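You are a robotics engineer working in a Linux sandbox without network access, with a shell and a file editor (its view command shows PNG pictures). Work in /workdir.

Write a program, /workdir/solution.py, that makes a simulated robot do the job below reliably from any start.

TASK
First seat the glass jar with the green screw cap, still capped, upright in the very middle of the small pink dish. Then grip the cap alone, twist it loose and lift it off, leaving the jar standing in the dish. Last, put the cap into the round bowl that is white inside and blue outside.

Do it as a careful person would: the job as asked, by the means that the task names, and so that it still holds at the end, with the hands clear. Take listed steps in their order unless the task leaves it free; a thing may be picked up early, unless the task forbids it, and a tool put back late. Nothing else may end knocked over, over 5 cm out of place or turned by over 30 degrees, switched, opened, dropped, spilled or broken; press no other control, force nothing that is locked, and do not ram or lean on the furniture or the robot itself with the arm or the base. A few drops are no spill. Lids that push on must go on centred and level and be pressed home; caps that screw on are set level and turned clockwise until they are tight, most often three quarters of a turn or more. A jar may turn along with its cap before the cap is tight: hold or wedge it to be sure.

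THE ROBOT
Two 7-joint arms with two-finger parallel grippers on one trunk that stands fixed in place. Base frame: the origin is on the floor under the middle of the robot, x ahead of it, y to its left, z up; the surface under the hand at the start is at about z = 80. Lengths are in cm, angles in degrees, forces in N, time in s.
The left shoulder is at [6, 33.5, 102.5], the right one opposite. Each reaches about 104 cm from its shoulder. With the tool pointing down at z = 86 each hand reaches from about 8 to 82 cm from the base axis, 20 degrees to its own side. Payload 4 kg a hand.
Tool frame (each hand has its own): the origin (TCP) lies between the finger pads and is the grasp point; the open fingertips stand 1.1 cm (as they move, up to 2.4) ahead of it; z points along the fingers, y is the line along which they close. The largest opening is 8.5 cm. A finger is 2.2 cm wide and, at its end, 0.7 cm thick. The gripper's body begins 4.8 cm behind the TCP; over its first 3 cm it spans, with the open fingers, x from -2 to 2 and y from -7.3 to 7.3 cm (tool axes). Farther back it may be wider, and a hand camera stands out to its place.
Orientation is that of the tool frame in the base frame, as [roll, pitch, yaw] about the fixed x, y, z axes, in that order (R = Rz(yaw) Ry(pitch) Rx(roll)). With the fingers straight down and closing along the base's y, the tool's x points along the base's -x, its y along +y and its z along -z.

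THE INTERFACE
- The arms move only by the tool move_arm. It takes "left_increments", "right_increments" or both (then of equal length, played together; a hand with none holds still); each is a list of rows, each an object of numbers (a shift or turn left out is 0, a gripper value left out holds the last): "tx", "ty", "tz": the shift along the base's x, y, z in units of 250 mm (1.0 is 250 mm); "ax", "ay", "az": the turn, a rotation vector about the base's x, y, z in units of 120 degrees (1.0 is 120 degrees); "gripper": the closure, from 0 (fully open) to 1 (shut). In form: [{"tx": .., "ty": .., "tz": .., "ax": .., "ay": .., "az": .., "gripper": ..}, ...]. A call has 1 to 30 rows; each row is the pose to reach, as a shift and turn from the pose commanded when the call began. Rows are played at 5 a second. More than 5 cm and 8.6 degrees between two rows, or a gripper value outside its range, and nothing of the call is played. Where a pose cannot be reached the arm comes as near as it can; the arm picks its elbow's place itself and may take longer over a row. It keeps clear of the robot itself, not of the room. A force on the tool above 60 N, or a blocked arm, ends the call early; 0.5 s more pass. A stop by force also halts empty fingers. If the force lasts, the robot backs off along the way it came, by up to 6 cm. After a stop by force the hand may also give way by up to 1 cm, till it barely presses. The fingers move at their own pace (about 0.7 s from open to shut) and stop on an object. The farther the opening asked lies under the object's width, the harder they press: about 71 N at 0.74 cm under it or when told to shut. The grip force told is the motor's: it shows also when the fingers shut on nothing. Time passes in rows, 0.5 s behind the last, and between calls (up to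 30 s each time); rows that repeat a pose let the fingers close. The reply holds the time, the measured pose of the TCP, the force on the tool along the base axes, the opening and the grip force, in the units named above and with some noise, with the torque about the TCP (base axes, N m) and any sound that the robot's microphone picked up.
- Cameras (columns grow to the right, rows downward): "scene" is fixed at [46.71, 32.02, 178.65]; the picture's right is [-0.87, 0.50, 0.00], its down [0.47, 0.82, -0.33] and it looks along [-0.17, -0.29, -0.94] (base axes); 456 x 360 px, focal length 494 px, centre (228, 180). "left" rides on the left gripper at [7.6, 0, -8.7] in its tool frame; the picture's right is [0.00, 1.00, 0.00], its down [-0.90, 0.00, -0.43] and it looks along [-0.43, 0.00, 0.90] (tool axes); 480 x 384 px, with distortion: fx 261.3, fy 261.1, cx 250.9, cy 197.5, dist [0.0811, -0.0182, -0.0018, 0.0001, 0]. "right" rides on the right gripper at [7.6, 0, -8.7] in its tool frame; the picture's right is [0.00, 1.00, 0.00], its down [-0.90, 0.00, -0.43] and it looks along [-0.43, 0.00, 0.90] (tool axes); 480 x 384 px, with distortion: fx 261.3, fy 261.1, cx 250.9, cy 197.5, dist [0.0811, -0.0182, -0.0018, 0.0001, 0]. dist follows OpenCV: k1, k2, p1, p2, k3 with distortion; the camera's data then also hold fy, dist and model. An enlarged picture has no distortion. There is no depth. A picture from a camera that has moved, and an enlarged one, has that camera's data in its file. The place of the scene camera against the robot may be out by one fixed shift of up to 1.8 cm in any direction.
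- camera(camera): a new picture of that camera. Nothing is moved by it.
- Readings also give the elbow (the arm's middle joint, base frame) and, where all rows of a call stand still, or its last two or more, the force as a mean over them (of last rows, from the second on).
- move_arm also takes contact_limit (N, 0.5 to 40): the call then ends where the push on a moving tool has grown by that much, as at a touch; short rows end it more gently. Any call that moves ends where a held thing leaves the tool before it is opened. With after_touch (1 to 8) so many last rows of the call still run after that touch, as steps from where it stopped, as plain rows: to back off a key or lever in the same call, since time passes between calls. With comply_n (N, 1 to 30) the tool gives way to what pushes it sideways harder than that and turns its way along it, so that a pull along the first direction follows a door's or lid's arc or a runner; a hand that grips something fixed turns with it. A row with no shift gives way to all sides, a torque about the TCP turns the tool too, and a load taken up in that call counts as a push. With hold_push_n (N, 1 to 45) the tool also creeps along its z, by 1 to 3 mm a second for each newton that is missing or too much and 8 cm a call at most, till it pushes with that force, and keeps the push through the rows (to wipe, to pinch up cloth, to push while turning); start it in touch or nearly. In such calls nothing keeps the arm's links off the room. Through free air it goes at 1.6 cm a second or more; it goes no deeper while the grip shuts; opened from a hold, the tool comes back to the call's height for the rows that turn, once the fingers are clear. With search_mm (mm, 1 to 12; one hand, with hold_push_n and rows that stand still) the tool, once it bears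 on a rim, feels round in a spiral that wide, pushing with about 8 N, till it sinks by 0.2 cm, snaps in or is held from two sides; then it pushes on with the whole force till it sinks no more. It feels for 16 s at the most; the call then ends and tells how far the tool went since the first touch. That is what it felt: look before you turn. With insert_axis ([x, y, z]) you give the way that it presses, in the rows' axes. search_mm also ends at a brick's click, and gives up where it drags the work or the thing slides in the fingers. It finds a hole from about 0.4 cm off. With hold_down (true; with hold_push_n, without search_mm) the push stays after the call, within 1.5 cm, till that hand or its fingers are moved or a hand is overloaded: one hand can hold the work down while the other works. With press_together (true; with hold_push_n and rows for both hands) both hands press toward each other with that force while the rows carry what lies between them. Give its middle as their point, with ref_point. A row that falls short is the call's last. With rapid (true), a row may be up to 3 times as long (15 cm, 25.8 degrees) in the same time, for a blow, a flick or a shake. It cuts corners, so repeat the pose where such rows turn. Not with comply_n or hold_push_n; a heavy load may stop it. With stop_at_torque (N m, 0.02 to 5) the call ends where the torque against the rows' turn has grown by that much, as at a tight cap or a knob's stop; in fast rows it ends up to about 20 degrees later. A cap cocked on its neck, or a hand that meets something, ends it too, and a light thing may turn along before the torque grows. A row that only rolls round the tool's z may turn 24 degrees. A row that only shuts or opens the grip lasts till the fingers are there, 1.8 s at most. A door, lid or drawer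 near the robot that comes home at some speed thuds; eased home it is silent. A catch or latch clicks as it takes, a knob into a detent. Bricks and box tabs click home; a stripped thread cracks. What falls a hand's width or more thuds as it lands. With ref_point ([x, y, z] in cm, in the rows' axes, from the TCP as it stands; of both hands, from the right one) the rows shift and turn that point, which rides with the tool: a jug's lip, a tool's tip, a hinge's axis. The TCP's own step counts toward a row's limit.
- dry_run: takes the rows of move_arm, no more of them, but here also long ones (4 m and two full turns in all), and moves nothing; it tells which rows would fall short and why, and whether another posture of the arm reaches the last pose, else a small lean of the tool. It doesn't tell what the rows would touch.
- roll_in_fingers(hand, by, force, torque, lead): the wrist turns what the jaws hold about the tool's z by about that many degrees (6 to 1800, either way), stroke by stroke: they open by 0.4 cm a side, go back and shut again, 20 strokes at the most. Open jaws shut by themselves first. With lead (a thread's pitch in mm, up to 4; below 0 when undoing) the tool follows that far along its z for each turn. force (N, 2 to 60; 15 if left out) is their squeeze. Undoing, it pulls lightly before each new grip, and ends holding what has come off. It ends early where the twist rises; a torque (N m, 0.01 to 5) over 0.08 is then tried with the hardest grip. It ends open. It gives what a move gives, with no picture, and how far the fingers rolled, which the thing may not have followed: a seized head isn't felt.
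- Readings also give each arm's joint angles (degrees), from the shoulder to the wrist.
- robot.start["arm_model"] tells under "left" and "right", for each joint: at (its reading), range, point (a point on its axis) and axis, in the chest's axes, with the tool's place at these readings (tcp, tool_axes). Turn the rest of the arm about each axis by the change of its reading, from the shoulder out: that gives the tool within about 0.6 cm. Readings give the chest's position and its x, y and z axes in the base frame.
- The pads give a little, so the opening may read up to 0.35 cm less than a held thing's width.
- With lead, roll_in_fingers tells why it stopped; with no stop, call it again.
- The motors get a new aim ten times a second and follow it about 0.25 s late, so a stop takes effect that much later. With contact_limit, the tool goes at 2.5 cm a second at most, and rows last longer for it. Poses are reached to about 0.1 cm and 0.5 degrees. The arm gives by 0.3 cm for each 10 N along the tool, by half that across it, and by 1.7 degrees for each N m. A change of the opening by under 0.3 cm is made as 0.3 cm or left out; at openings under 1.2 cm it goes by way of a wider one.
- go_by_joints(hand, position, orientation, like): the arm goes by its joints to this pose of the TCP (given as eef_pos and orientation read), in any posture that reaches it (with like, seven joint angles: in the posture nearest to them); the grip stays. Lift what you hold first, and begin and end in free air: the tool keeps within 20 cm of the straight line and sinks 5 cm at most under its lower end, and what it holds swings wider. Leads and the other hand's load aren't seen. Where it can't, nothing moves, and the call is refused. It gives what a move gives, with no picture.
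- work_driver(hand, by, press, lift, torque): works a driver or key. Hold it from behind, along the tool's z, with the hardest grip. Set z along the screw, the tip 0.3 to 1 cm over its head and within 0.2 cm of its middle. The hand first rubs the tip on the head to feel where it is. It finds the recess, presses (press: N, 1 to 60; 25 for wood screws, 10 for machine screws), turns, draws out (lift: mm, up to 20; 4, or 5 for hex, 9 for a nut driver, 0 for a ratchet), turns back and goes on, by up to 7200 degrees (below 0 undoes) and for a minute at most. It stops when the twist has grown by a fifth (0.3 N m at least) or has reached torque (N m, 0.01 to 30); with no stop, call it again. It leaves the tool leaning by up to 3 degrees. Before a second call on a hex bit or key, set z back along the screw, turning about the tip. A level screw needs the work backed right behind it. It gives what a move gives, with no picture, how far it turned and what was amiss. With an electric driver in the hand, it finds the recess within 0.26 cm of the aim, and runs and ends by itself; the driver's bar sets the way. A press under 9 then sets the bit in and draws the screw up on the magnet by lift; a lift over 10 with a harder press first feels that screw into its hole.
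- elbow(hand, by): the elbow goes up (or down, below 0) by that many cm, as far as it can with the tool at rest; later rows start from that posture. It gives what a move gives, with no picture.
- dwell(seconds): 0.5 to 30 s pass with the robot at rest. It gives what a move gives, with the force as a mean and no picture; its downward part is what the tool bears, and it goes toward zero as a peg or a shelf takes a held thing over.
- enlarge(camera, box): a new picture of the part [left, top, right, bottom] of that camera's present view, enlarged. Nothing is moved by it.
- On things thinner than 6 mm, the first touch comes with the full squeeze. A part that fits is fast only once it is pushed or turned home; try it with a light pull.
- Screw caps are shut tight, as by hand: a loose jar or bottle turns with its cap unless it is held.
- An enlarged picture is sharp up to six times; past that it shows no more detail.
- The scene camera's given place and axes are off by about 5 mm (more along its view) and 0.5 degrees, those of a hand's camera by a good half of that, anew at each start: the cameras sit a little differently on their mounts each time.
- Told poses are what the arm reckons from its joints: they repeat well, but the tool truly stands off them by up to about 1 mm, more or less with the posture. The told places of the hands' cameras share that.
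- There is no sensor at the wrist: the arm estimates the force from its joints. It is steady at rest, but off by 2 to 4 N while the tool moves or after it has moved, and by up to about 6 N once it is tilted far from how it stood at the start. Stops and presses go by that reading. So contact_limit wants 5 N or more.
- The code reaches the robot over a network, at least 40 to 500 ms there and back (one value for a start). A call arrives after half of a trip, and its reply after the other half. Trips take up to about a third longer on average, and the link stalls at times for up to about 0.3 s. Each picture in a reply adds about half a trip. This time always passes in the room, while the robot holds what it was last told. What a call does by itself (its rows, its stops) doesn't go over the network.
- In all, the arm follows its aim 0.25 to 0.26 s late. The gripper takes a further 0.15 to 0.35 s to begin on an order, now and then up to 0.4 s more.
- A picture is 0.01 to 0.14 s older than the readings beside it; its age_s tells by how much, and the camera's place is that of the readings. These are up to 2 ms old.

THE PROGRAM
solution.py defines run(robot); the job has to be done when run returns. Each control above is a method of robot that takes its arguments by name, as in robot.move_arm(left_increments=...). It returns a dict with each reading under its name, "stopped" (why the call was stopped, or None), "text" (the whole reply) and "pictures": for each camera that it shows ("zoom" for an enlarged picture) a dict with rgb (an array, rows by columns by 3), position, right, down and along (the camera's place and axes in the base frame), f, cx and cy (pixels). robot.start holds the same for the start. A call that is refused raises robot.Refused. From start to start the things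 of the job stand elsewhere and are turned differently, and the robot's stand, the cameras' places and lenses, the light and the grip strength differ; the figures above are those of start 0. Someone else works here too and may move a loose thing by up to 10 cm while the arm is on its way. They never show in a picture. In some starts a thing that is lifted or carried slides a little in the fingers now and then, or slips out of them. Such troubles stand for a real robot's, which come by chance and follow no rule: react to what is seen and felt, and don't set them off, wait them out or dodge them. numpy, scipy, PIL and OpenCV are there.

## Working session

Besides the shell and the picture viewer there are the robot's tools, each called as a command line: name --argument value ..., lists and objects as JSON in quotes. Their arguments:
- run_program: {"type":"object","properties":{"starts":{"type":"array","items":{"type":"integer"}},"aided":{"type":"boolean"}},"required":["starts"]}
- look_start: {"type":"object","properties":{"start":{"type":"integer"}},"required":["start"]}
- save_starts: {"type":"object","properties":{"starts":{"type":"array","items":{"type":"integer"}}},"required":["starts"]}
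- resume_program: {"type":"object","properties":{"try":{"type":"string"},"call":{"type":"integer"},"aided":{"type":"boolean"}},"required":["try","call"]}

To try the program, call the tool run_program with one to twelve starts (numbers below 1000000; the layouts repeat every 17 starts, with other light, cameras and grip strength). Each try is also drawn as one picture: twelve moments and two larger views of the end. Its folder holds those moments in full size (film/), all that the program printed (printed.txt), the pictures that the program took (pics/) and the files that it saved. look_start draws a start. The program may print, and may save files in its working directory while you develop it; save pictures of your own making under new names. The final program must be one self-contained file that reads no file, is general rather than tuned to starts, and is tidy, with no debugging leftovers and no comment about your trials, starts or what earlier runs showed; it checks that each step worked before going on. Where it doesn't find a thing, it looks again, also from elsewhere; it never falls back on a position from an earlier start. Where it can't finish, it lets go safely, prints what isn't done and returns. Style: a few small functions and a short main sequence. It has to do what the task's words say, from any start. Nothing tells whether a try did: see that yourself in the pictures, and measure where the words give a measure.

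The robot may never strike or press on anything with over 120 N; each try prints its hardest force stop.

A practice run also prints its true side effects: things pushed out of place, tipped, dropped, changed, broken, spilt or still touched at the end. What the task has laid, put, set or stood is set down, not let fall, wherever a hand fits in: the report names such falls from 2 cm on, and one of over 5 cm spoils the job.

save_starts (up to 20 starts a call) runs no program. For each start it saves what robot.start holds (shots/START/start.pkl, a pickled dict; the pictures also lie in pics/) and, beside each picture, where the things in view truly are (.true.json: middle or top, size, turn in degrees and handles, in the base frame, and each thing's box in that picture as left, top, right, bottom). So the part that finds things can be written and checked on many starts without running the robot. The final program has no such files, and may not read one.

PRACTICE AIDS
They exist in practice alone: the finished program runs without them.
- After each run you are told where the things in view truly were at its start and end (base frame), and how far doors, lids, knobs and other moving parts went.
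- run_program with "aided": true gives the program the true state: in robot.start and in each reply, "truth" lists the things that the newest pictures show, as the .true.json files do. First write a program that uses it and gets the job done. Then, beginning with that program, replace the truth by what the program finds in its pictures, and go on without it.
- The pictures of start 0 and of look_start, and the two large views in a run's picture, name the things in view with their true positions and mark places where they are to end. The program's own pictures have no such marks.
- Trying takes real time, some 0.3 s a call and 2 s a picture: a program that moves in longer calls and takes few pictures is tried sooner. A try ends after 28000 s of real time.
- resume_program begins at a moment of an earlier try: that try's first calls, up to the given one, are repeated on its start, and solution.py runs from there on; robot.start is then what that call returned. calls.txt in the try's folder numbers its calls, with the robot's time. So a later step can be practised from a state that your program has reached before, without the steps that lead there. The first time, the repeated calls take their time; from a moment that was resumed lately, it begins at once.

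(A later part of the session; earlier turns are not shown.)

```bash
cd /workdir; ls; ls runs | tail -30; cat dev/main.py
```

```text
__pycache__
dev
pics
runs
shots
solution.py
start0
026_start1001
026_start1002
026_start1003
026_start1004
026_start1005
026_start1006
026_start1007
026_start1008
026_start1009
026_start1010
027_start1006
028_start1006
029_start1006
030_start1006
031_start2
032_start2
033_start2
034_start13
035_start2
036_start1011
036_start1012
036_start1013
036_start1014
036_start1015
036_start1016
036_start1017
036_start2001
036_start2002
036_start2003
037_start1014
"""Seat the capped jar in the pink dish, twist its cap off and put the cap into the bowl.

Lengths are in cm and angles in degrees, in the base frame. A thing's place is
[x, y, z of its top, yaw]. A hand's pose is [x, y, z, heading, dip]: the fingers point along
the heading, dip degrees under level; when they point down, the camera is on the heading's side.
"""
from collections import namedtuple
from contextlib import suppress

import cv2
import numpy as np
from numpy.linalg import norm
from scipy.ndimage import binary_fill_holes
from scipy.spatial.transform import Rotation

# A thing's top is a rounded rectangle (half sizes, corner radius) over a side wall (depth).
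Shape = namedtuple("Shape", "name colour half corner depth")
CAP = Shape("cap", "green", (3.08, 3.08), 3.08, 1.5)
CAP_AND_NECK = CAP._replace(depth=1.85)   # from the side, a green ring shows under the cap
CAP_ON_EDGE = Shape("fallen jar", "green", (1.3, 3.08), 0.5, 0.0)
MOUTH = Shape("open jar", "ringed in green", (2.62, 2.62), 2.62, 0.0)
DISH = Shape("dish", "pink", (5.5, 4.0), 0.9, 1.0)
BOWL = Shape("bowl", "white", (7.4, 7.4), 7.4, 0.0)

TABLE = 80.0
JAR_TOP, SEATED_TOP = TABLE + 11.1, TABLE + 11.5   # of the cap, with the jar outside and in the dish
DISH_RIM, BOWL_RIM, MOUTH_RING = TABLE + 1.8, TABLE + 6.8, TABLE + 9.7
CAP_ON_TABLE, CAP_IN_BOWL, FALLEN_AXIS = TABLE + 1.5, TABLE + 2.3, TABLE + 3.8
LOWEST, CARRY, HOVER, CLEAR, TRAVEL = TABLE + np.array([2.4, 14.7, 17, 23, 32])   # of the TCP
WRIST = 31.0                                       # from the TCP back to the middle of the wrist
LOOKOUTS = np.array([(30, 5), (42, -5), (54, -10), (54, 10), (42, 20), (24, 20), (24, -8)])


class Setback(Exception):
    """A step did not work out."""


# ---------------------------------------------------------------- geometry

def unit(angle):
    """The level unit vector at an angle, or one row for each of several angles."""
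    return np.stack([np.cos(np.radians(angle)), np.sin(np.radians(angle))], -1)


def bearing(vector):
    return np.degrees(np.arctan2(vector[..., 1], vector[..., 0]))


def wrapped(angle, period=360):
    return (angle + period / 2) % period - period / 2


def turned(points, angle):
    return points @ np.array([unit(angle), unit(angle + 90)])


def apart(a, b):
    """The level distance between two places."""
    return norm(np.subtract(a[:2], b[:2]))


def cylinder(xy, radius, heights):
    return np.array([(*xy[:2] + radius * u, z) for u in unit(np.arange(0, 360, 15)) for z in heights])


def tool_rotation(pose):
    return Rotation.from_euler("xyz", [180, pose[4] - 90, pose[3]], degrees=True)


def along_fingers(pose, length):
    return np.add(pose, np.r_[tool_rotation(pose).apply([0, 0, length]), 0, 0])


def path(start, goals, step):
    """Poses at most step apart that lead through the goals, the wrist going straight."""
    wrists = [along_fingers(pose, -WRIST) for pose in (start, *goals)]
    poses = []
    for a, b in zip(wrists, wrists[1:]):
        length = norm((b - a)[:3]) + WRIST * np.radians(norm((b - a)[3:]))
        poses += list(np.linspace(a, b, int(length / step) + 2)[1:])
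    return [along_fingers(pose, WRIST) for pose in poses]


# ---------------------------------------------------------------- finding a shape in a picture

def to_pixels(picture, points):
    """Column and row at which the picture shows these points."""
    rays = points - picture["position"]
    depth = np.maximum(rays @ picture["along"], 0.1)
    x, y = rays @ picture["right"] / depth, rays @ picture["down"] / depth
    k1, k2, p1, p2, k3 = picture.get("dist", np.zeros(5))
    r2 = np.minimum(x * x + y * y, 2.0)
    scale = 1 + r2 * (k1 + r2 * (k2 + r2 * k3))
    u = x * scale + 2 * p1 * x * y + p2 * (r2 + 2 * x * x)
    v = y * scale + 2 * p2 * x * y + p1 * (r2 + 2 * y * y)
    return np.stack([picture["cx"] + picture["f"] * u,
                     picture["cy"] + picture.get("fy", picture["f"]) * v], -1)


def colour_map(picture, colour, blockers):
    """+1 where the picture has the colour, -1 where it has not, NaN behind a convex blocker."""
    rgb = cv2.GaussianBlur(picture["rgb"].astype(np.float32), (0, 0), 0.7) + 4
    red, green, blue = np.log(rgb).transpose(2, 0, 1)
    r, b = red - green, blue - green
    if "green" in colour:
        margins = [-0.22 - r, -0.13 - b, green - np.log(45)]
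    elif colour == "mint":
        margins = [-0.01 - r, r + 0.3, -0.02 - b, green - np.median(green) - 0.2]
    elif colour == "pink":
        margins = [b + 0.02, r - 0.05, r + b - 0.14, r - b + 0.1, red - np.log(80)]
    else:
        margins = [0.38 - r + b, r - b + 0.2, 0.2 - abs(r + b), blue - np.median(blue) - 0.2]
    signs = np.clip(np.min(margins, axis=0) / 0.04, -1, 1).astype(np.float32)
    if colour == "pink":   # the dish's rim may shine white
        glare = np.clip((rgb.min(2) - 200) / 20, -1, 1)
        signs = np.maximum(signs, np.minimum(glare, cv2.dilate(signs, np.ones((13, 13)))))
    if colour == "ringed in green":
        signs = np.where(binary_fill_holes(signs > 0), -signs, -1)
    for body in blockers:
        corners = np.clip(to_pixels(picture, body), -5000, 5000).astype(np.int32)
        cv2.fillConvexPoly(signs, cv2.convexHull(corners), np.nan)
    return signs


def sample(picture, signs, xy, z):
    """The colour map at a grid of points on the level plane of height z."""
    pixels = to_pixels(picture, np.dstack([xy, np.full(xy.shape[:2], z)])).astype(np.float32)
    return cv2.remap(signs, pixels, None, cv2.INTER_LINEAR, borderValue=np.nan)


def grid(centre, half, step=0.25):
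    ticks = np.arange(-round(half / step), round(half / step) + 1) * step
    return np.dstack(np.meshgrid(ticks, ticks)) + centre


def core_point(shape, points):
    """Nearest points of the rectangle which, grown by the corner radius, is the shape."""
    limit = np.array(shape.half) - shape.corner
    return np.clip(points, -limit, limit)


def rough_fit(picture, signs, shape, z, near, reach):
    """The place at which the shape best covers its colour with none of it just around, or None."""
    size = max(shape.half) + 3
    places = grid(near, reach + size)
    view = np.nan_to_num(np.fmin(sample(picture, signs, places, z),
                                 sample(picture, signs, places, z - shape.depth)))
    best_score, best = 1.0, None
    for yaw in range(0, 180, 180 if shape.half[0] == shape.half[1] else 6):
        local = turned(grid(0, size), -yaw)
        gap = norm(local - core_point(shape, local), axis=2) - shape.corner
        score = (cv2.filter2D(view, -1, np.float32(gap < 0))
                 - 3 * cv2.filter2D(np.maximum(view, 0), -1, np.float32(abs(gap - 0.9) < 0.7)))
        score[abs(places - near).max(2) > reach] = 0
        if score.max() > best_score:
            best_score, best = score.max(), np.r_[places.reshape(-1, 2)[score.argmax()], z, yaw]
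    return best


def fine_fit(picture, signs, shape, place):
    """Lay the shape's outline on the colour's edge; None if the two do not agree.

    A round shape's height is fitted too, from its apparent size.
    """
    around = unit(np.arange(0, 360, 3.0)) * (np.array(shape.half) + 1.5)
    core = core_point(shape, around)
    outward = (around - core) / norm(around - core, axis=1, keepdims=True)
    camera = picture["position"]
    pixel = norm(camera - place[:3]) / picture["f"]
    for reach in np.array([0.7, 0.5, 0.4, 0.25, 0.25]) + 2 * pixel:
        normal = turned(outward, place[3])
        arm = turned(core, place[3]) + shape.corner * normal
        overhang = ((place[:2] + arm - camera[:2]) * normal).sum(1) / (camera[2] - place[2])
        z = place[2] - shape.depth * (overhang < 0)   # facing the camera, the side wall's foot is the edge
        steps = np.linspace(-reach, reach, 31)[None, :, None] * normal[:, None]
        across = sample(picture, signs, place[:2] + arm[:, None] + steps, z[:, None])
        visible = np.isfinite(across[:, 11:]).all(1)   # well inside the outline it may be hidden
        edge = visible & (across > 0).any(1) & ~(across[:, 0] < 0) & (across[:, -1] < 0)
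        if edge.sum() < 12:
            return None
        miss = shift = np.nan_to_num(across[edge], nan=1).mean(1) * reach
        lever = np.radians(arm[:, 0] * normal[:, 1] - arm[:, 1] * normal[:, 0])
        slopes = np.c_[normal, overhang * (shape is not DISH), lever][edge]
        for _ in range(6):
            weight = 1 / np.hypot(1, miss / (0.05 + pixel))
            change = np.linalg.lstsq(slopes * weight[:, None], shift * weight, rcond=1e-4)[0]
            miss = shift - slopes @ change
        place = place + change
    agreeing = (abs(miss) < 0.03 * shape.half[0] + pixel).sum()
    return place if agreeing >= max(24 if shape is DISH else 34, 0.7 * visible.sum()) else None


def has_crisp_rim(picture, bowl):
    """Whether the brightness drops sharply at the rim, as it does not round a patch of light on the wall."""
    step = 0.15 + 2 * norm(picture["position"] - bowl[:3]) / picture["f"]
    rings = bowl[:2] + np.multiply.outer(BOWL.corner + np.array([-step, step]), unit(np.arange(0, 360, 3)))
    inside, outside = sample(picture, np.log(picture["rgb"][..., 2] + np.float32(4)), rings, bowl[2])
    return (inside - outside > 0.3).sum() >= 26


def find(picture, shape, z, near=(45, 5), reach=32, jar=None, free_z=False):
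    """The place of the shape whose top is at height z, or None. The jar may hide a part of it."""
    blockers = [] if shape.colour == "green" else picture.get("blockers", [])
    if jar is not None:
        blockers = blockers + [cylinder(jar, 3.8, (jar[2], jar[2] - 11.2))]
    signs = colour_map(picture, shape.colour, blockers)
    place = rough_fit(picture, signs, shape, z, np.array(near[:2], float), reach)
    if place is None or shape is CAP_ON_EDGE:
        return place
    place = fine_fit(picture, signs, shape, place)
    if place is None or (shape is BOWL and not has_crisp_rim(picture, place)):
        return None
    camera = picture["position"]
    if abs(place[2] - z) > 1 + 0.06 * (camera[2] - z):
        return None
    if not free_z:
        place[:3] = camera + (place[:3] - camera) * (z - camera[2]) / (place[2] - camera[2])
    return place


# ---------------------------------------------------------------- a hand

class Hand:
    """One arm with its gripper and camera. Both hands share one dict of the latest readings."""

    def __init__(self, robot, name, readings):
        self.robot, self.name, self.readings = robot, name, readings
        self.side = 1 if name == "left" else -1
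        self.shoulder = np.array([6, 33.5 * self.side])
        self.free_azimuth = 25 if name == "left" else 55   # a free way from the shoulder to the table
        self.rest_azimuth = 25 if name == "left" else -12  # out of the other arm's way
        self.mount_error = np.zeros(6)                     # camera's shift and turn (radians), tool axes
        self.shut = False

    def read(self, key):
        return np.array(self.readings[f"{self.name}_{key}"])

    def rotation(self):
        return Rotation.from_euler("xyz", self.read("orientation"), degrees=True)

    def pose(self):
        """The measured pose, its heading wound up as far as the wrist is."""
        position, (x, y, z) = self.read("eef_pos"), self.rotation().as_matrix().T
        wound = self.radial(position) - self.side * self.read("joint angles")[6]
        heading = wound + wrapped(bearing(y) + 90 - wound)
        return np.r_[position, heading, np.degrees(np.arctan2(-z[2], x[2]))]

    def radial(self, place):
        return bearing(place[:2] - self.shoulder)

    def above(self, place, z, turn=0):
        """Fingers down and camera toward the robot, then turned, as far as the wrist allows."""
        heading = np.clip(turn - 180 * self.side, self.radial(place) - 160, self.radial(place) + 160)
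        return np.r_[place[:2], z, heading, 90]

    def facing(self, place, z, heading):
        """Fingers down and at this heading, as nearly as the wrist allows."""
        radial = self.radial(place)
        return np.r_[place[:2], z, radial + np.clip(wrapped(heading - radial), -165, 165), 90]

    def tucked(self, azimuth):
        return np.r_[self.shoulder + 20 * unit(azimuth), TRAVEL + 4, azimuth, 90]

    def levelled(self):
        return np.r_[self.shoulder + 48 * unit(self.free_azimuth), TRAVEL + 20, self.free_azimuth, 0]

    def holds(self, low=5.8, high=6.5):
        """Whether the fingers are shut on something of this width: by default, the cap."""
        return self.shut and low < self.read("width") < high

    def call(self, control, **arguments):
        """Use one of the robot's controls; True if it ran to its end."""
        try:
            self.readings.update(control(**arguments))
        except self.robot.Refused as refusal:
            raise Setback(refusal) from refusal
        return not self.readings["stopped"]

    def play(self, rows, **stops):
        """Play rows of shift and rotation vector; True if they ran to their end."""
        rows = [dict(zip(("tx", "ty", "tz", "ax", "ay", "az"), row))
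                for row in (np.array(rows) / [25, 25, 25, 120, 120, 120]).tolist()]
        return self.call(self.robot.move_arm, **{f"{self.name}_increments": rows}, **stops)

    def follow(self, poses, **stops):
        for first in range(0, len(poses), 20):
            position, undo = self.read("eef_pos"), self.rotation().inv()
            rows = [np.r_[pose[:3] - position, (tool_rotation(pose) * undo).as_rotvec(degrees=True)]
                    for pose in poses[first:first + 20]]
            if not self.play(rows, **stops):
                return False
        return True

    def move(self, *goals, step=4.0, **stops):
        """Go through the goals in free air."""
        if not self.follow(path(self.pose(), goals, step), **stops):
            raise Setback(self.readings["stopped"])
        if norm(self.read("eef_pos") - goals[-1][:3]) > 1.5:
            raise Setback(f"the {self.name} hand fell short of its goal")

    def rise_to(self, z, step=2.0):
        pose = self.pose()
        if pose[2] < z - 0.5:
            self.move(np.r_[pose[:2], z, pose[3:]], step=step)

    def lower_to(self, z):
        """Go down gently, to this height or to a touch."""
        pose = self.pose()
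        self.follow(path(pose, [np.r_[pose[:2], z, pose[3:]]], 0.35), contact_limit=7)

    def nudge(self, up, turn, rows, **stops):
        """Shift up and turn about the vertical from the commanded pose, whatever the load."""
< truncated lines 351-478 >
...ok(), CAP, cap)
        hand.move(np.r_[cap[:2], hand.pose()[2], attitude])
        hand.move(np.r_[cap[:2], z, attitude], contact_limit=10)
    if apart(spot(hand.look(), CAP, cap), cap) > 0.7:
        raise Setback("the cap is not between the fingers")
    hand.grip(1)
    if not hand.holds():
        raise Setback("the fingers missed the cap")


def carry(hand, goal, bowl):
    """Carry what the hand holds to this pose: low, round the bowl and straight for the last stretch."""
    hand.rise_to(CARRY, step=1)
    start = hand.pose()
    if apart(start, goal) > 10:
        near_goal = goal + np.r_[10 * unit(bearing(start - goal)), 0, 0, 0]
        way = np.array(path(start, [near_goal], 2.5))
        offsets = way[:, :2] - bowl[:2]
        way[:, :2] = bowl[:2] + offsets * np.maximum(1, 13 / norm(offsets, axis=1, keepdims=True))
        hand.move(*way)
    hand.move(goal)


def set_aside(hand, places):
    """Set what the hand holds from above down on a free spot of the table, and let go."""
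    if hand.holds():
        carry(hand, hand.above(places["free"], CARRY), places["bowl"])
    hand.let_go()


def stand_up(hand, free):
    """Take the fallen jar by its cap, swing it upright over the free spot and set it down."""
    hand.move(hand.above(LOOKOUTS[0], TRAVEL))
    cap = search_fallen_cap(hand)
    hand.move(hand.facing(LOOKOUTS[0], TRAVEL, cap[3]))
    for _ in range(2):
        hand.move(hand.facing(cap, CLEAR, cap[3]), contact_limit=15)
        seen = spot(hand.look(), CAP_ON_EDGE, cap)
        cap = np.r_[seen[:3], cap[3] + wrapped(seen[3] - cap[3], 180)]
    for z in (CLEAR, FALLEN_AXIS + 0.6):
        hand.move(hand.facing(cap, z, cap[3]), contact_limit=10)
    hand.grip(1)
    if not hand.holds():
        raise Setback("the fingers missed the cap of the fallen jar")
    hand.rise_to(CARRY, step=1)
    heading = hand.radial(free) + 122
    pose = hand.facing(free[:2] - 3.5 * unit(heading), CARRY, heading)
    hand.move(np.r_[pose[:3], hand.pose()[3:]], *[pose + [0, 0, 0, 0, lean] for lean in range(0, 71, 14)])
    hand.let_go()   # this near to upright, the jar rocks onto its foot
    hand.move(pose + [0, 0, TRAVEL - CARRY, 0, 0])


def upright_cap(hand, places):
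    """The place of the cap on the standing jar; a jar that has fallen over is stood up first."""
    hand.move(hand.above(LOOKOUTS[0], TRAVEL))
    try:
        return search(hand, CAP, JAR_TOP)
    except Setback:
        if "free" not in places:
            raise
    stand_up(hand, places["free"])
    return search(hand, CAP, JAR_TOP)


def over_dish(hand, dish, z):
    """A pose over the dish with the camera over one of its short sides."""
    return hand.above(dish, z, min(wrapped(dish[3] - 50, 180) + 50, 100))


def jar_and_dish(hand, top, dish):
    """The places of the jar under the hand and of the dish, from one picture."""
    picture = hand.look()
    jar = spot(picture, CAP, np.r_[hand.pose()[:2], top], free_z=True)
    return jar, spot(picture, DISH, dish, jar=jar)


def centre_over_dish(hand, places):
    """Bring the held jar over the dish and tell the pose that would seat it."""
    way = np.full(2, np.inf)
    for _ in range(6):
        if norm(way) > 2:
            carry(hand, over_dish(hand, places["dish"], CARRY), places["bowl"])
        else:
            hand.move(np.r_[hand.pose()[:2] + way, CARRY, hand.pose()[3], 90], step=1)
        pose = hand.pose()
        jar, places["dish"] = jar_and_dish(hand, pose[2] - 0.3, places["dish"])
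        way = places["dish"][:2] - jar[:2]
        if norm(way) < 0.4:
            return np.r_[pose[:3] + np.r_[way, SEATED_TOP - jar[2]], pose[3], 90]
    raise Setback("the jar does not come over the middle of the dish")


def lower_into_dish(hand, seat):
    """Lower the jar to the dish's floor; the dish is barely wider, so on its rim feel for the way in."""
    hand.move(seat + [0, 0, 2, 0, 0], step=1)
    hand.lower_to(seat[2] - 1)
    if hand.holds() and hand.pose()[2] > seat[2] + 0.55:
        hand.nudge(0, 0, 3, hold_push_n=8, search_mm=5)
    if not hand.holds():
        raise Setback("the jar slipped out of the fingers")
    if hand.pose()[2] > seat[2] + 0.55:
        raise Setback("the jar does not go down into the dish")


def seated(hand, places):
    """Whether the jar under the hand stands in the middle of the dish; if so, its place is noted."""
    with suppress(Setback):
        jar, places["dish"] = jar_and_dish(hand, SEATED_TOP, places["dish"])
        if apart(jar, places["dish"]) < 0.3 and abs(jar[2] - SEATED_TOP) < 0.6:
            places["jar"] = np.r_[jar[:2], SEATED_TOP, 0]
    return "jar" in places


def seat_jar(hand, places):
    """Stand the capped jar in the middle of the dish."""
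    was_seated = places.pop("jar", None) is not None
    set_aside(hand, places)
    if not hand.mount_error.any():
        calibrate(hand, upright_cap(hand, places))
    cap = upright_cap(hand, places)
    if "dish" in places and apart(cap, places["dish"]) < 11:
        hand.move(over_dish(hand, np.r_[cap[:3], places["dish"][3]], HOVER))
        if was_seated and seated(hand, places):
            return
        grip_cap(hand, cap)   # it may lean on the rim, so it goes back onto the table first
        set_aside(hand, places)
        cap = upright_cap(hand, places)
    places.setdefault("free", cap)
    dish = search(hand, DISH, DISH_RIM, jar=cap)
    places["bowl"] = search(hand, BOWL, BOWL_RIM, jar=cap)
    hand.move(over_dish(hand, dish, CLEAR))
    places["dish"] = spot(hand.look(), DISH, dish, jar=cap)
    hand.move(hand.above(cap, CLEAR))
    grip_cap(hand, cap)
    lower_into_dish(hand, centre_over_dish(hand, places))
    hand.grip(0)
    hand.rise_to(HOVER)
    if not seated(hand, places):
        raise Setback("the jar is not seated in the middle of the dish")


# ---------------------------------------------------------------- step 2: the cap off the jar

def share_work(left, right, jar, bowl):
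    """The hand that twists, the hand that holds and its heading, with room enough for both."""
    def merit(choice):
        twister, holder, heading = choice
        usual, middle, span = (-65, 10, 40) if holder is left else (45, 50, 25)
        wrists = jar[:2] - np.outer([29.6, 37.1], unit(heading)) - holder.shoulder
        palm = jar[:2] - np.outer(np.arange(0, 13, 2), unit(heading))
        room = min(66 - apart(jar, twister.shoulder),                             # reach
                   (135 - abs(wrapped(heading + 180 - twister.radial(jar)))) / 3,  # range of the wrist
                   (span - abs(bearing(wrists) - middle).max()) / 3,              # free way for the arm
                   norm(wrists, axis=1).min() - 27,                               # bend of the elbow
                   norm(palm - bowl[:2], axis=1).min() - 13.5)                    # gap to the bowl
        return min(room, 2) - abs(heading - usual) / 50
    return max([(left, right, heading) for heading in range(0, 90, 2)]
               + [(right, left, heading) for heading in range(-104, -20, 2)], key=merit)


def side_poses(jar, heading):
    """Poses of the holding hand: high up, just before the jar, and round its body."""
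    around = along_fingers(np.r_[jar[:2], TABLE + 5.8, heading, 20], -0.5)
    before = along_fingers(around, -8)
    return along_fingers(before, -6) + [0, 0, 16, 0, 0], before, around


def hold_jar(hand, jar, heading):
    """Take the seated jar by its body, from the side."""
    high, before, around = side_poses(jar, heading)
    for pose, stops in ((high, {}), (before, {"contact_limit": 15})):
        hand.move(pose, **stops)
        if apart(spot(hand.look(), CAP_AND_NECK, jar), jar) > 2:
            raise Setback("the jar has moved")
    hand.move(around, step=1, contact_limit=10)
    hand.grip(1)
    if not hand.holds(6.5, 7.6):
        raise Setback("the fingers missed the jar")


def release_jar(hand, jar):
    """Let go of the jar's body and go back the way the hand came."""
    hand.grip(0)
    high, before, _ = side_poses(jar, hand.pose()[3])
    for pose, step in ((before, 1), (high, 4)):
        if hand.pose()[2] < pose[2] - 0.5:
            hand.move(pose, step=step)
    hand.stow()


def straddle_cap(hand, jar, holder_heading):
    """Bring the open fingers down round the cap, with the camera over the holding hand."""
    over = hand.facing(jar, CLEAR, holder_heading + 180)
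    short_of_jar = hand.shoulder + max(apart(jar, hand.shoulder) - 20, 20) * unit(hand.radial(jar))
    hand.move(hand.tucked(hand.free_azimuth), np.r_[short_of_jar, TRAVEL, over[3:]], over)
    hand.raise_elbow()
    seen = spot(hand.look(), CAP, jar, free_z=True)
    if apart(seen, jar) > 2:
        raise Setback("the jar has moved")
    if not hand.mount_error.any():
        hand.mount_error[:3] = hand.rotation().inv().apply(jar[:3] - seen[:3])
    hand.grip(0.1)
    pose = np.r_[jar[:2], SEATED_TOP + 0.5, over[3:]]
    hand.move(pose, step=1, contact_limit=10)
    return pose


def unscrew(hand, pose):
    """Turn the cap anticlockwise stroke by stroke, till a light pull lifts it off."""
    for stroke in range(10):
        hand.move(pose + [0, 0, 0.04 * stroke, -36, 0], step=4.4)
        hand.grip(1)
        if not hand.holds():
            raise Setback("the fingers missed the cap")
        hand.nudge(0.05, 72, 9 if stroke else 16)
        height = hand.pose()[2]
        hand.nudge(0.6, 0, 3)
        off = hand.pose()[2] > height + 0.4 and hand.nudge(3, 0, 8, contact_limit=10)
        if off or not hand.holds():
            hand.nudge(0, -36, 6)
            return
        hand.nudge(-0.5, 0, 2)
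        hand.grip(0.1)
    raise Setback("the cap does not come off")


def open_jar(left, right, places):
    """Seat the jar, hold it and take its cap off; tell the hand that twisted and the one that held."""
    right.stow()
    left.stow()
    persist(seat_jar, left, places)
    jar = places["jar"]
    left.move(left.above(LOOKOUTS[0], TRAVEL))
    places["bowl"] = search(left, BOWL, BOWL_RIM, jar=jar)
    twister, holder, heading = share_work(left, right, jar, places["bowl"])
    left.stow()
    holder.move(holder.tucked(holder.free_azimuth))
    holder.swing(holder.levelled(), -18, 128, -20)
    try:
        hold_jar(holder, jar, heading)
        unscrew(twister, straddle_cap(twister, jar, heading))
    except Setback:
        with suppress(Setback):
            twister.let_go()
        release_jar(holder, jar)
        raise
    return twister, holder


# ---------------------------------------------------------------- step 3: the cap into the bowl

def reach_over(hand, place, z, obstacles):
    """A pose over the place from which the hand can go down past these (place, radius) obstacles."""
    fingers, camera = [(0, -5), (0, 5)], [(6, 0), (10, 0)]
    outline = np.array(fingers + [(x, y) for x in (-2, 2) for y in (-7.5, 0, 7.5)] + camera)
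    heights = LOWEST + np.repeat([0, 2, 7], [2, 6, 2])

    def merit(turn):
        points = place[:2] + turned(outline, hand.above(place, z, turn)[3])
        gaps = [norm(points - other[:2], axis=1)[heights < other[2] + 1].min() - radius
                for other, radius in obstacles]
        return min(3, *gaps) - abs(turn + 20) / 100
    lean = np.clip(1.3 * (apart(place, hand.shoulder) - 52), 0, 25)
    return hand.above(place, z, max(range(-90, 91, 10), key=merit)) + [0, 0, 0, 0, lean]


def fetch_cap(hand, places):
    """Pick the cap up again from where it fell; False if it lies in the bowl."""
    hand.let_go()
    cap = search(hand, CAP, CAP_ON_TABLE, SEATED_TOP)
    places["bowl"] = search(hand, BOWL, BOWL_RIM, jar=places["jar"])
    if apart(cap, places["bowl"]) < 5:
        return False
    hand.move(reach_over(hand, cap, CLEAR, [(places["jar"], 3.6), (places["bowl"], 7.5)]))
    grip_cap(hand, cap)
    hand.rise_to(CARRY + 1, step=0.5)
    return True


def centre_over_bowl(hand, places):
    """Bring the held cap over the middle of the bowl."""
    hand.raise_elbow()
    for _ in range(5):
        try:
            hand.move(reach_over(hand, places["bowl"], CARRY, [(places["jar"], 3.6)]), step=3)
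        finally:   # also after a stop, so that the next try does not go the same way blindly
            places["bowl"] = search(hand, BOWL, BOWL_RIM, jar=places["jar"])
        if apart(hand.pose(), places["bowl"]) < 0.4:
            return
    raise Setback("the cap does not come over the middle of the bowl")


def put_cap_in_bowl(hand, places):
    """Lay the cap on the floor of the bowl."""
    if not hand.holds() and not fetch_cap(hand, places):
        return
    centre_over_bowl(hand, places)
    hand.lower_to(CAP_IN_BOWL + 0.9)
    if hand.pose()[2] > CAP_IN_BOWL + 2.5:
        hand.rise_to(CARRY)
        raise Setback("the cap did not come down to the floor of the bowl")
    hand.grip(0.2)
    hand.let_go()
    cap = spot(hand.look(), CAP, np.r_[places["bowl"][:2], CAP_IN_BOWL])
    if apart(cap, search(hand, BOWL, BOWL_RIM, jar=places["jar"])) > 4:
        raise Setback("the cap is not in the bowl")


# ---------------------------------------------------------------- the job

def persist(step, *args, tries=6):
    """Do a step, beginning it anew after a setback."""
    for tries_left in reversed(range(tries)):
        try:
            return step(*args)
        except Setback as setback:
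            if not tries_left:
                raise
            print("Trying again:", setback)


def check_jar(hand, jar):
    """See that the jar stands open in the middle of the dish."""
    hand.move(hand.above(jar, CLEAR))
    picture = hand.look()
    mouth = spot(picture, MOUTH, np.r_[jar[:2], MOUTH_RING])
    if apart(mouth, spot(picture, DISH, np.r_[jar[:2], DISH_RIM], jar=jar)) > 0.7:
        raise Setback("the open jar is no longer in the middle of the dish")


def give_up(hands, places, steps_done, reason):
    """Let go safely and tell what is left to do."""
    steps = ["seat the jar in the dish", "twist its cap off", "put the cap into the bowl",
             "see that the jar is still seated and draw back"]
    print(f"Giving up: {reason}. Not done: {'; '.join(steps[steps_done:])}.")
    for hand in hands:
        with suppress(Setback):
            set_aside(hand, places)


def run(robot):
    readings = dict(robot.start)
    left, right = Hand(robot, "left", readings), Hand(robot, "right", readings)
    places = {}   # where the dish, the seated jar, the bowl and a free spot were last seen
    steps_done = 0
    try:
        twister, holder = persist(open_jar, left, right, places, tries=2)
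        steps_done = 2
        persist(release_jar, holder, places["jar"], tries=2)
        persist(put_cap_in_bowl, twister, places)
        steps_done = 3
        check_jar(twister, places["jar"])
        twister.stow()
        print("Done: the open jar stands in the dish and its cap lies in the bowl.")
    except Setback as setback:
        give_up((left, right), places, max(steps_done, int("jar" in places)), setback)
```

```bash
cd /workdir; sed -n 348,482p dev/main.py; cat dev/hooks.py; cat dev/stage5.py; cat dev/build.sh
```

```text
    def blockers(self):
        """Convex bodies, as points in the tool frame, that stand in the view of the hand's camera."""
        w = self.read("width") / 2
        parts = [(1.4, [(w - 0.15, 2.3), (w + 1.3, 2.3), (w - 0.15, -2.5), (w + 1.8, -2.5)]),
                 (2.1, [(w - 0.4, -1.6), (w + 3.8, -1.6), (1.0, -6.0), (7.5, -7.0)]),
                 (2.1, [(0, -4.4), (3, -4.4), (0, -8), (3, -8)])]
        fingers = [[(x, side * y, z) for y, z in outline for x in (-half, half)]
                   for half, outline in parts for side in (-1, 1)]
        return fingers + [cylinder(np.zeros(2), 3.5, (0, 2.5))] * bool(self.holds())

    def look(self):
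        """A picture of the hand's camera, with its mount corrected and its blockers given."""
        picture, rotation = dict(self.robot.camera(camera=self.name)["pictures"][self.name]), self.rotation()
        shift, turn = rotation.apply(self.mount_error.reshape(2, 3))
        picture["position"] = picture["position"] + shift
        for axis in ("right", "down", "along"):
            picture[axis] = Rotation.from_rotvec(turn).apply(np.array(picture[axis]))
        picture["blockers"] = [self.read("eef_pos") + rotation.apply(body) for body in self.blockers()]
        return picture


# ---------------------------------------------------------------- looking for things

def views(hand):
    """Pictures from where the hand is, from the scene camera and then from the lookouts."""
    yield hand.look()
    yield hand.robot.camera(camera="scene")["pictures"]["scene"]
    hand.rise_to(CLEAR)
    for lookout in LOOKOUTS:
        if apart(lookout, hand.shoulder) < 58:
            hand.move(hand.above(lookout, TRAVEL))
            yield hand.look()


def search(hand, shape, *heights, jar=None):
    """The place of a thing anywhere on the table."""
    for picture in views(hand):
        for z in heights:
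            place = find(picture, shape, z, jar=jar)
            if place is not None:
                return place
    raise Setback(f"the {shape.name} is not to be seen")


def search_fallen_cap(hand):
    """The place of the cap when the jar lies on its side, its yaw toward the mints in the jar."""
    for picture in views(hand):
        cap = find(picture, CAP_ON_EDGE, FALLEN_AXIS)
        if cap is not None:
            mint, yaws = colour_map(picture, "mint", []), cap[3] + np.array([0, 180])
            shares = [np.mean(sample(picture, mint, grid(middle, 4.5), cap[2]) > 0)
                      for middle in cap[:2] + 7 * unit(yaws)]
            if max(shares) > 0.01:
                return np.r_[cap[:3], yaws[np.argmax(shares)]]
    raise Setback("the jar is not to be seen")


def spot(picture, shape, last, **options):
    """The present place of a thing, at or near its last one."""
    place = find(picture, shape, last[2], last, 12, **options)
    if place is None:
        raise Setback(f"the {shape.name} is not where it was expected")
    return place


def calibrate(hand, cap):
    """Find how the hand's camera sits on its mount, from several views of the cap."""
    slopes, seen = [], []
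    for z, aside, turn in ((HOVER, 0, 0), (HOVER, 6, 90), (CLEAR, 6, 90), (CLEAR, 9, 0), (CLEAR, 0, 0)):
        hand.move(hand.above(cap[:2] + (0, aside), z, turn))
        picture, axes = hand.look(), hand.rotation().as_matrix()
        place = spot(picture, CAP, cap)
        if apart(place, cap) > 2:
            raise Setback("the jar has moved")
        ray = place[:3] - picture["position"]
        onto_plane = np.c_[np.eye(2), -ray[:2] / ray[2]]
        slopes.append(np.c_[np.eye(2), -onto_plane @ axes, -onto_plane @ np.cross(axes.T, ray).T])
        seen.append(place[:2])
    slopes, seen = np.vstack(slopes), np.concatenate(seen)
    restraint = np.diag([0, 0, 0.1, 0.1, 0.1, 6, 6, 6])   # on the cap's place, the shift and the turn
    fit = np.linalg.lstsq(np.r_[slopes, restraint], np.r_[seen, np.zeros(8)], rcond=None)[0]
    if abs(slopes @ fit - seen).max() > 0.25:
        raise Setback("the views of the cap do not agree")
    hand.mount_error = fit[2:]


# ---------------------------------------------------------------- step 1: the jar into the dish

def grip_cap(hand, cap):
    """Come down on the cap, turned as the hand now is, and shut the fingers on it."""
    attitude = hand.pose()[3:]
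    for z in (cap[2] + 6, max(cap[2] + 0.3, LOWEST)):
        cap = spot(hand.look(), CAP, cap)
        hand.move(np.r_[cap[:2], hand.pose()[2], attitude])
        hand.move(np.r_[cap[:2], z, attitude], contact_limit=10)
    if apart(spot(hand.look(), CAP, cap), cap) > 0.7:
        raise Setback("the cap is not between the fingers")
    hand.grip(1)
    if not hand.holds():
        raise Setback("the fingers missed the cap")


def carry(hand, goal, bowl):
    """Carry what the hand holds to this pose: low, round the bowl and straight for the last stretch."""
    hand.rise_to(CARRY, step=1)
    start = hand.pose()
    if apart(start, goal) > 10:
        near_goal = goal + np.r_[10 * unit(bearing(start - goal)), 0, 0, 0]
        way = np.array(path(start, [near_goal], 2.5))
        offsets = way[:, :2] - bowl[:2]
        way[:, :2] = bowl[:2] + offsets * np.maximum(1, 13 / norm(offsets, axis=1, keepdims=True))
        hand.move(*way)
    hand.move(goal)


def set_aside(hand, places):
    """Set what the hand holds from above down on a free spot of the table, and let go."""
    if hand.holds():
        carry(hand, hand.above(places["free"], CARRY), places["bowl"])
    hand.let_go()


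def stand_up(hand, free):
    """Take the fallen jar by its cap, swing it upright over the free spot and set it down."""
    hand.move(hand.above(LOOKOUTS[0], TRAVEL))
    cap = search_fallen_cap(hand)
    hand.move(hand.facing(LOOKOUTS[0], TRAVEL, cap[3]))
    for _ in range(2):
        hand.move(hand.facing(cap, CLEAR, cap[3]), contact_limit=15)
        seen = spot(hand.look(), CAP_ON_EDGE, cap)
        cap = np.r_[seen[:3], cap[3] + wrapped(seen[3] - cap[3], 180)]
    for z in (CLEAR, FALLEN_AXIS + 0.6):
        hand.move(hand.facing(cap, z, cap[3]), contact_limit=10)
    hand.grip(1)
    if not hand.holds():

# ======== DEBUG HOOKS
import functools as _ft, traceback as _tb
np.set_printoptions(precision=2, suppress=True, linewidth=250)
_LOG = open('log.txt', 'w')
_N = [0]; _T = {}
def _log(*a): print(*a, file=_LOG, flush=True)
def _truth():
    out = []
    for t in _T.get('truth', []):
        if t['name'] in ('mint jar', 'lid', 'jewellery dish', 'cereal bowl') and 'centre' in t:
            out.append('%s %s y%s t%s' % (t['name'].split()[-1], t['centre'], t.get('yaw'), t.get('tilt')))
    return ' | '.join(out)
class _Robot:
    def __init__(s, r): s._r = r; s.start = r.start; s.Refused = r.Refused
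    def __getattr__(s, name):
        def call(**k):
            _N[0] += 1
            try: r = getattr(s._r, name)(**k)
            except s._r.Refused as e:
                _log('  #%d REFUSED' % _N[0], name, e); raise
            if 'truth' in r: _T['truth'] = r['truth']
            if name == 'camera':
                _log('  #%d cam' % _N[0], k['camera'], 'TRUE', _truth())
            elif 'left_eef_pos' in r:
                h = k.get('hand') or ('left' if 'left_increments' in k else 'right')
                n = len(k.get(h + '_increments', []))
                extra = [l for l in r['text'].split('\n') if any(w in l.lower() for w in ('sound', 'heard', 'short', 'microphone'))]
                _log('  #%d' % _N[0], name[:4], h[0], n, 't', r['t'], r[h + '_eef_pos'], r[h + '_orientation'], 'F', r[h + '_force'], 'Tz', r[h + '_torque'][2], 'w', r[h + '_width'],
                     'q', [round(q) for q in r[h + '_joint angles']], 'e', [round(q) for q in r[h + '_elbow']], r['stopped'] or '', extra or '')
            return r
        return call
def _wrap(name, enter):
    f = globals()[name]
    @_ft.wraps(f)
    def g(*a, **k):
        if enter: _log(name.upper(), *[x.name if hasattr(x, 'name') else x for x in a if not isinstance(x, (list, dict))])
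        try: r = f(*a, **k)
        except Setback as e:
            _log('!! SETBACK in', name, e); raise
        if name == 'find': _log('     find', a[1].name, round(float(a[2]), 2), '->', r)
        if name == 'calibrate': _log('     mount', a[0].mount_error[:3], np.degrees(a[0].mount_error[3:]))
        return r
    globals()[name] = g
_wrap('find', False)
for _n in "calibrate grip_cap carry centre_over_dish lower_into_dish straddle_cap check_jar seat_jar hold_jar release_jar unscrew put_cap_in_bowl centre_over_bowl set_aside stand_up search fetch_cap open_jar".split():
    if _n in globals(): _wrap(_n, True)
_run = run
def run(robot):
    try: _run(_Robot(robot))
    except Exception:
        _log(_tb.format_exc()); print(_tb.format_exc()[-600:])

def run(robot):
    robot = _Robot(robot); readings = dict(robot.start); hand = Hand(robot, 'right', readings)
    n = hand.nudge
    def nudge(up, turn, rows, **k):
        r = n(up, turn, rows, **k)
        T = readings['right_torque'][2]; F = readings['right_force'][2]
        if turn or up > 0:
            robot.camera(camera='right')
            print(up, turn, 'z', hand.pose()[2], 'Fz', F, 'Tz', T, 'w', readings['right_width'], readings['left_width'], readings['left_grip_force'], r, ' '.join(_truth().split('|')[:2]))
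        return r
    hand.nudge = nudge
    try: unscrew(hand, np.r_[hand.pose()[:2], SEATED_TOP + 0.5, hand.pose()[3], 90])
    except Setback as e: print(e, readings['right_width'])
#!/bin/bash
cd /workdir
if [ "$1" = clean ]; then cp dev/main.py solution.py; else cat dev/main.py dev/hooks.py ${1:+dev/$1.py} > solution.py; fi
python3 -m py_compile solution.py; wc -l solution.py
```

```bash
cd /workdir; ls runs/036_start1014 runs/036_start2002 runs/036_start2002/pics | head -120; sed -n 60,135p runs/036_start1014/calls.txt; cat runs/036_start1014/printed.txt
```

```text
runs/036_start1014:
calls.txt
film
film.png
pics
printed.txt
solution.py

runs/036_start2002:
calls.txt
film
film.png
pics
printed.txt
solution.py

runs/036_start2002/pics:
000_left.json
000_left.png
000_right.json
000_right.png
000_scene.json
000_scene.png
019_left.json
019_left.png
022_left.json
022_left.png
024_left.json
024_left.png
027_left.json
027_left.png
029_left.json
029_left.png
032_left.json
032_left.png
034_left.json
034_left.png
035_left.json
035_left.png
036_left.json
036_left.png
039_left.json
039_left.png
041_left.json
041_left.png
045_left.json
045_left.png
049_left.json
049_left.png
055_left.json
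055_left.png
061_left.json
061_left.png
064_left.json
064_left.png
075_left.json
075_left.png
078_left.json
078_left.png
085_right.json
085_right.png
127_right.json
127_right.png
129_right.json
129_right.png
136_right.json
136_right.png
137_right.json
137_right.png
140_right.json
140_right.png
60 118.7 s move_arm
61 123.3 s move_arm
62 127.1 s move_arm
63 127.9 s elbow
64 128.0 s camera
65 129.2 s move_arm
66 134.1 s move_arm
67 135.7 s move_arm
68 137.5 s move_arm
69 141.2 s move_arm
70 142.4 s move_arm
71 143.3 s move_arm
72 145.5 s move_arm
73 147.9 s move_arm
74 149.7 s move_arm
75 152.1 s move_arm
76 153.2 s move_arm
77 154.2 s move_arm
78 155.7 s move_arm
79 158.1 s move_arm
80 159.9 s move_arm
81 162.3 s move_arm
82 163.4 s move_arm
83 164.4 s move_arm
84 166.4 s move_arm
85 168.7 s move_arm
86 170.6 s move_arm
87 172.9 s move_arm
88 174.1 s move_arm
89 175.0 s move_arm
90 177.0 s move_arm
91 179.6 s move_arm
92 181.5 s move_arm
93 183.8 s move_arm
94 185.0 s move_arm
95 185.9 s move_arm
96 187.9 s move_arm
97 190.3 s move_arm
98 192.1 s move_arm
99 194.5 s move_arm
100 195.6 s move_arm
101 196.6 s move_arm
102 199.2 s move_arm
103 201.6 s move_arm
104 203.2 s move_arm
105 205.6 s move_arm
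106 206.7 s move_arm
107 207.7 s move_arm
108 210.1 s move_arm
109 212.5 s move_arm
110 214.3 s move_arm
111 216.7 s move_arm
112 218.0 s move_arm
113 219.0 s move_arm
114 221.4 s move_arm
115 223.9 s move_arm
116 225.9 s move_arm
117 229.0 s move_arm
118 230.1 s move_arm
119 231.1 s move_arm
120 232.4 s move_arm
121 235.4 s move_arm
122 237.2 s move_arm
123 239.7 s move_arm
124 241.4 s move_arm
125 242.6 s move_arm
126 243.7 s move_arm
127 246.1 s move_arm
128 247.6 s move_arm
129 251.9 s move_arm
130 258.6 s go_by_joints
131 259.3 s move_arm
132 263.7 s move_arm
133 265.1 s go_by_joints
134 268.6 s move_arm
135 269.6 s move_arm
Trying again: the fingers missed the cap
Trying again: the jar does not go down into the dish
Trying again: the jar does not go down into the dish
Trying again: the jar does not go down into the dish
Trying again: the jar does not go down into the dish
Trying again: stopped in row 4 (left hand): the held thing left the tool; the commanded pose is now the measured one
Giving up: the jar does not go down into the dish. Not done: seat the jar in the dish; twist its cap off; put the cap into the bowl; see that the jar is still seated and draw back.
```

```bash
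cd /workdir; sed -n 325,349p dev/main.py; cat > dev/stage7.py <<'EOF'

def run(robot):
    s = robot.start
    for k in ('t','right_eef_pos','right_orientation','right_force','right_torque','right_width','right_grip_force','left_eef_pos','left_force','left_torque','left_width','stopped'):
        print(k, s.get(k))
    r = robot.camera(camera='right'); robot.camera(camera='left')
    for t in r.get('truth', []):
        if t['name'] in ('mint jar','lid'): print(t)
EOF
dev/build.sh stage7
```

```text
        self.rise_to(CLEAR)
        self.grip(0)

    def stow(self):
        """Draw back from the table and tuck the arm in on its own side, elbow up."""
        x, y, z, heading, dip = self.pose()
        if dip < 45:
            self.move(self.levelled())
        else:
            self.move(np.r_[min(x, 25), y, max(z, TRAVEL), heading, dip], self.tucked(self.free_azimuth))
        self.swing(self.tucked(self.free_azimuth), -16, 99, 97)
        self.move(self.tucked(self.rest_azimuth))

    def swing(self, pose, lift, elbow, wrist):
        """Go by the joints to a pose at the free azimuth, with these bends of the arm."""
        if not self.call(self.robot.go_by_joints, hand=self.name, position=pose[:3].tolist(),
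                         orientation=[180, pose[4] - 90, pose[3]],
                         like=[-self.side * self.free_azimuth, lift, 0, elbow, 0, wrist, 0]):
            raise Setback(self.readings["stopped"])

    def raise_elbow(self):
        self.call(self.robot.elbow, hand=self.name, by=15)

    def blockers(self):
        """Convex bodies, as points in the tool frame, that stand in the view of the hand's camera."""
855 solution.py
```

resume_program --try "036_start1014" --call 88 --aided true

```text
start 1014: the program ran to its end; ended at 174 s after 2 calls; force stops 0; side effects: mint jar is still touched; mint jar/cap is still touched; picture: runs/038_start1014/film.png
truly, at the start (base frame, cm): mint jar middle [53.2, 5.8, 85.4], turned 174.0 degrees; jewellery dish top [44.0, 19.6, 80.3], turned -10.0 degrees; lid middle [53.2, 5.8, 90.4], turned 174.0 degrees; cereal bowl top [34.4, 1.8, 80.8], turned 20.0 degrees; calculator divide key middle [43.7, 32.9, 82.4], slid to -0.0 (shut 0.0, open 0.2); calculator times key middle [40.5, 32.9, 82.4], slid to -0.0 (shut 0.0, open 0.2); calculator nine key middle [43.7, 36.3, 82.4], slid to -0.0 (shut 0.0, open 0.2); calculator six key middle [40.5, 36.3, 82.4], slid to -0.0 (shut 0.0, open 0.2); calculator minus key middle [37.3, 32.9, 82.4], slid to -0.0 (shut 0.0, open 0.2); calculator eight key middle [43.7, 39.7, 82.4], slid to -0.0 (shut 0.0, open 0.2); calculator three key middle [37.3, 36.3, 82.4], slid to -0.0 (shut 0.0, open 0.2); calculator five key middle [40.5, 39.7, 82.4], slid to -0.0 (shut 0.0, open 0.2); cereal bowl middle [34.4, 1.8, 83.4], turned 20.0 degrees; calculator plus key middle [34.1, 32.9, 82.4], slid to -0.0 (shut 0.0, open 0.2); calculator middle [42.0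, 38.0, 81.1], turned -90.0 degrees; calculator two key middle [37.3, 39.7, 82.4], slid to -0.0 (shut 0.0, open 0.2)
truly, at the end (base frame, cm): mint jar middle [44.2, 19.3, 85.8], turned 173.0 degrees; lid middle [44.4, 19.4, 91.4], turned 100.0 degrees; cereal bowl top [34.4, 1.8, 80.8], turned 20.0 degrees; jewellery dish middle [44.0, 19.4, 80.9], turned -11.0 degrees; calculator minus key middle [37.3, 32.9, 82.4], slid to -0.0 (shut 0.0, open 0.2); calculator plus key middle [34.1, 32.9, 82.4], slid to -0.0 (shut 0.0, open 0.2); calculator middle [42.0, 38.0, 81.1], turned -90.0 degrees; calculator equals key middle [34.1, 36.3, 82.4], slid to -0.0 (shut 0.0, open 0.2); cereal bowl middle [34.4, 1.8, 83.4], turned 20.0 degrees; calculator zero key middle [34.1, 39.7, 82.4], slid to -0.0 (shut 0.0, open 0.2); calculator seven key middle [43.7, 43.1, 82.4], slid to -0.0 (shut 0.0, open 0.2); calculator clear key middle [34.1, 43.1, 82.4], slid to -0.0 (shut 0.0, open 0.2); cased card middle [54.0, 57.0, 80.3], turned -84.0 degrees
truly, parts that move: calculator divide key slides from 0 (shut) to 2 (open) mm: -0 at the start, -0 to -0 on the way, -0 at the end; calculator times key slides from 0 (shut) to 2 (open) mm: -0 at the start, -0 to -0 on the way, -0 at the end; calculator nine key slides from 0 (shut) to 2 (open) mm: -0 at the start, -0 to -0 on the way, -0 at the end; calculator six key slides from 0 (shut) to 2 (open) mm: -0 at the start, -0 to -0 on the way, -0 at the end; calculator minus key slides from 0 (shut) to 2 (open) mm: -0 at the start, -0 to -0 on the way, -0 at the end; calculator eight key slides from 0 (shut) to 2 (open) mm: -0 at the start, -0 to -0 on the way, -0 at the end; calculator three key slides from 0 (shut) to 2 (open)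 mm: -0 at the start, -0 to -0 on the way, -0 at the end; calculator five key slides from 0 (shut) to 2 (open) mm: -0 at the start, -0 to -0 on the way, -0 at the end
t 174.1
right_eef_pos [44.13, 19.54, 92.63]
right_orientation [179.6, -0.1, 150.3]
right_force [-4.3, 0.6, -1.0]
right_torque [-0.09, -0.06, -0.02]
right_width 6.03
right_grip_force 56.1
left_eef_pos [43.98, 19.95, 86.0]
left_force [5.9, 2.4, 3.4]
left_torque [-0.6, 0.04, 0.12]
left_width 7.17
stopped None
{'name': 'mint jar', 'centre': [44.2, 19.3, 85.8], 'size': [7.2, 7.2, 10.8], 'yaw': 173.0, 'tilt': 0, 'foot_top_z': [80.4, 91.2]}
{'name': 'lid', 'centre': [44.4, 19.4, 91.4], 'size': [6.1, 6.1, 1.5], 'yaw': 100.0, 'tilt': 0, 'foot_top_z': [90.6, 92.2]}
```

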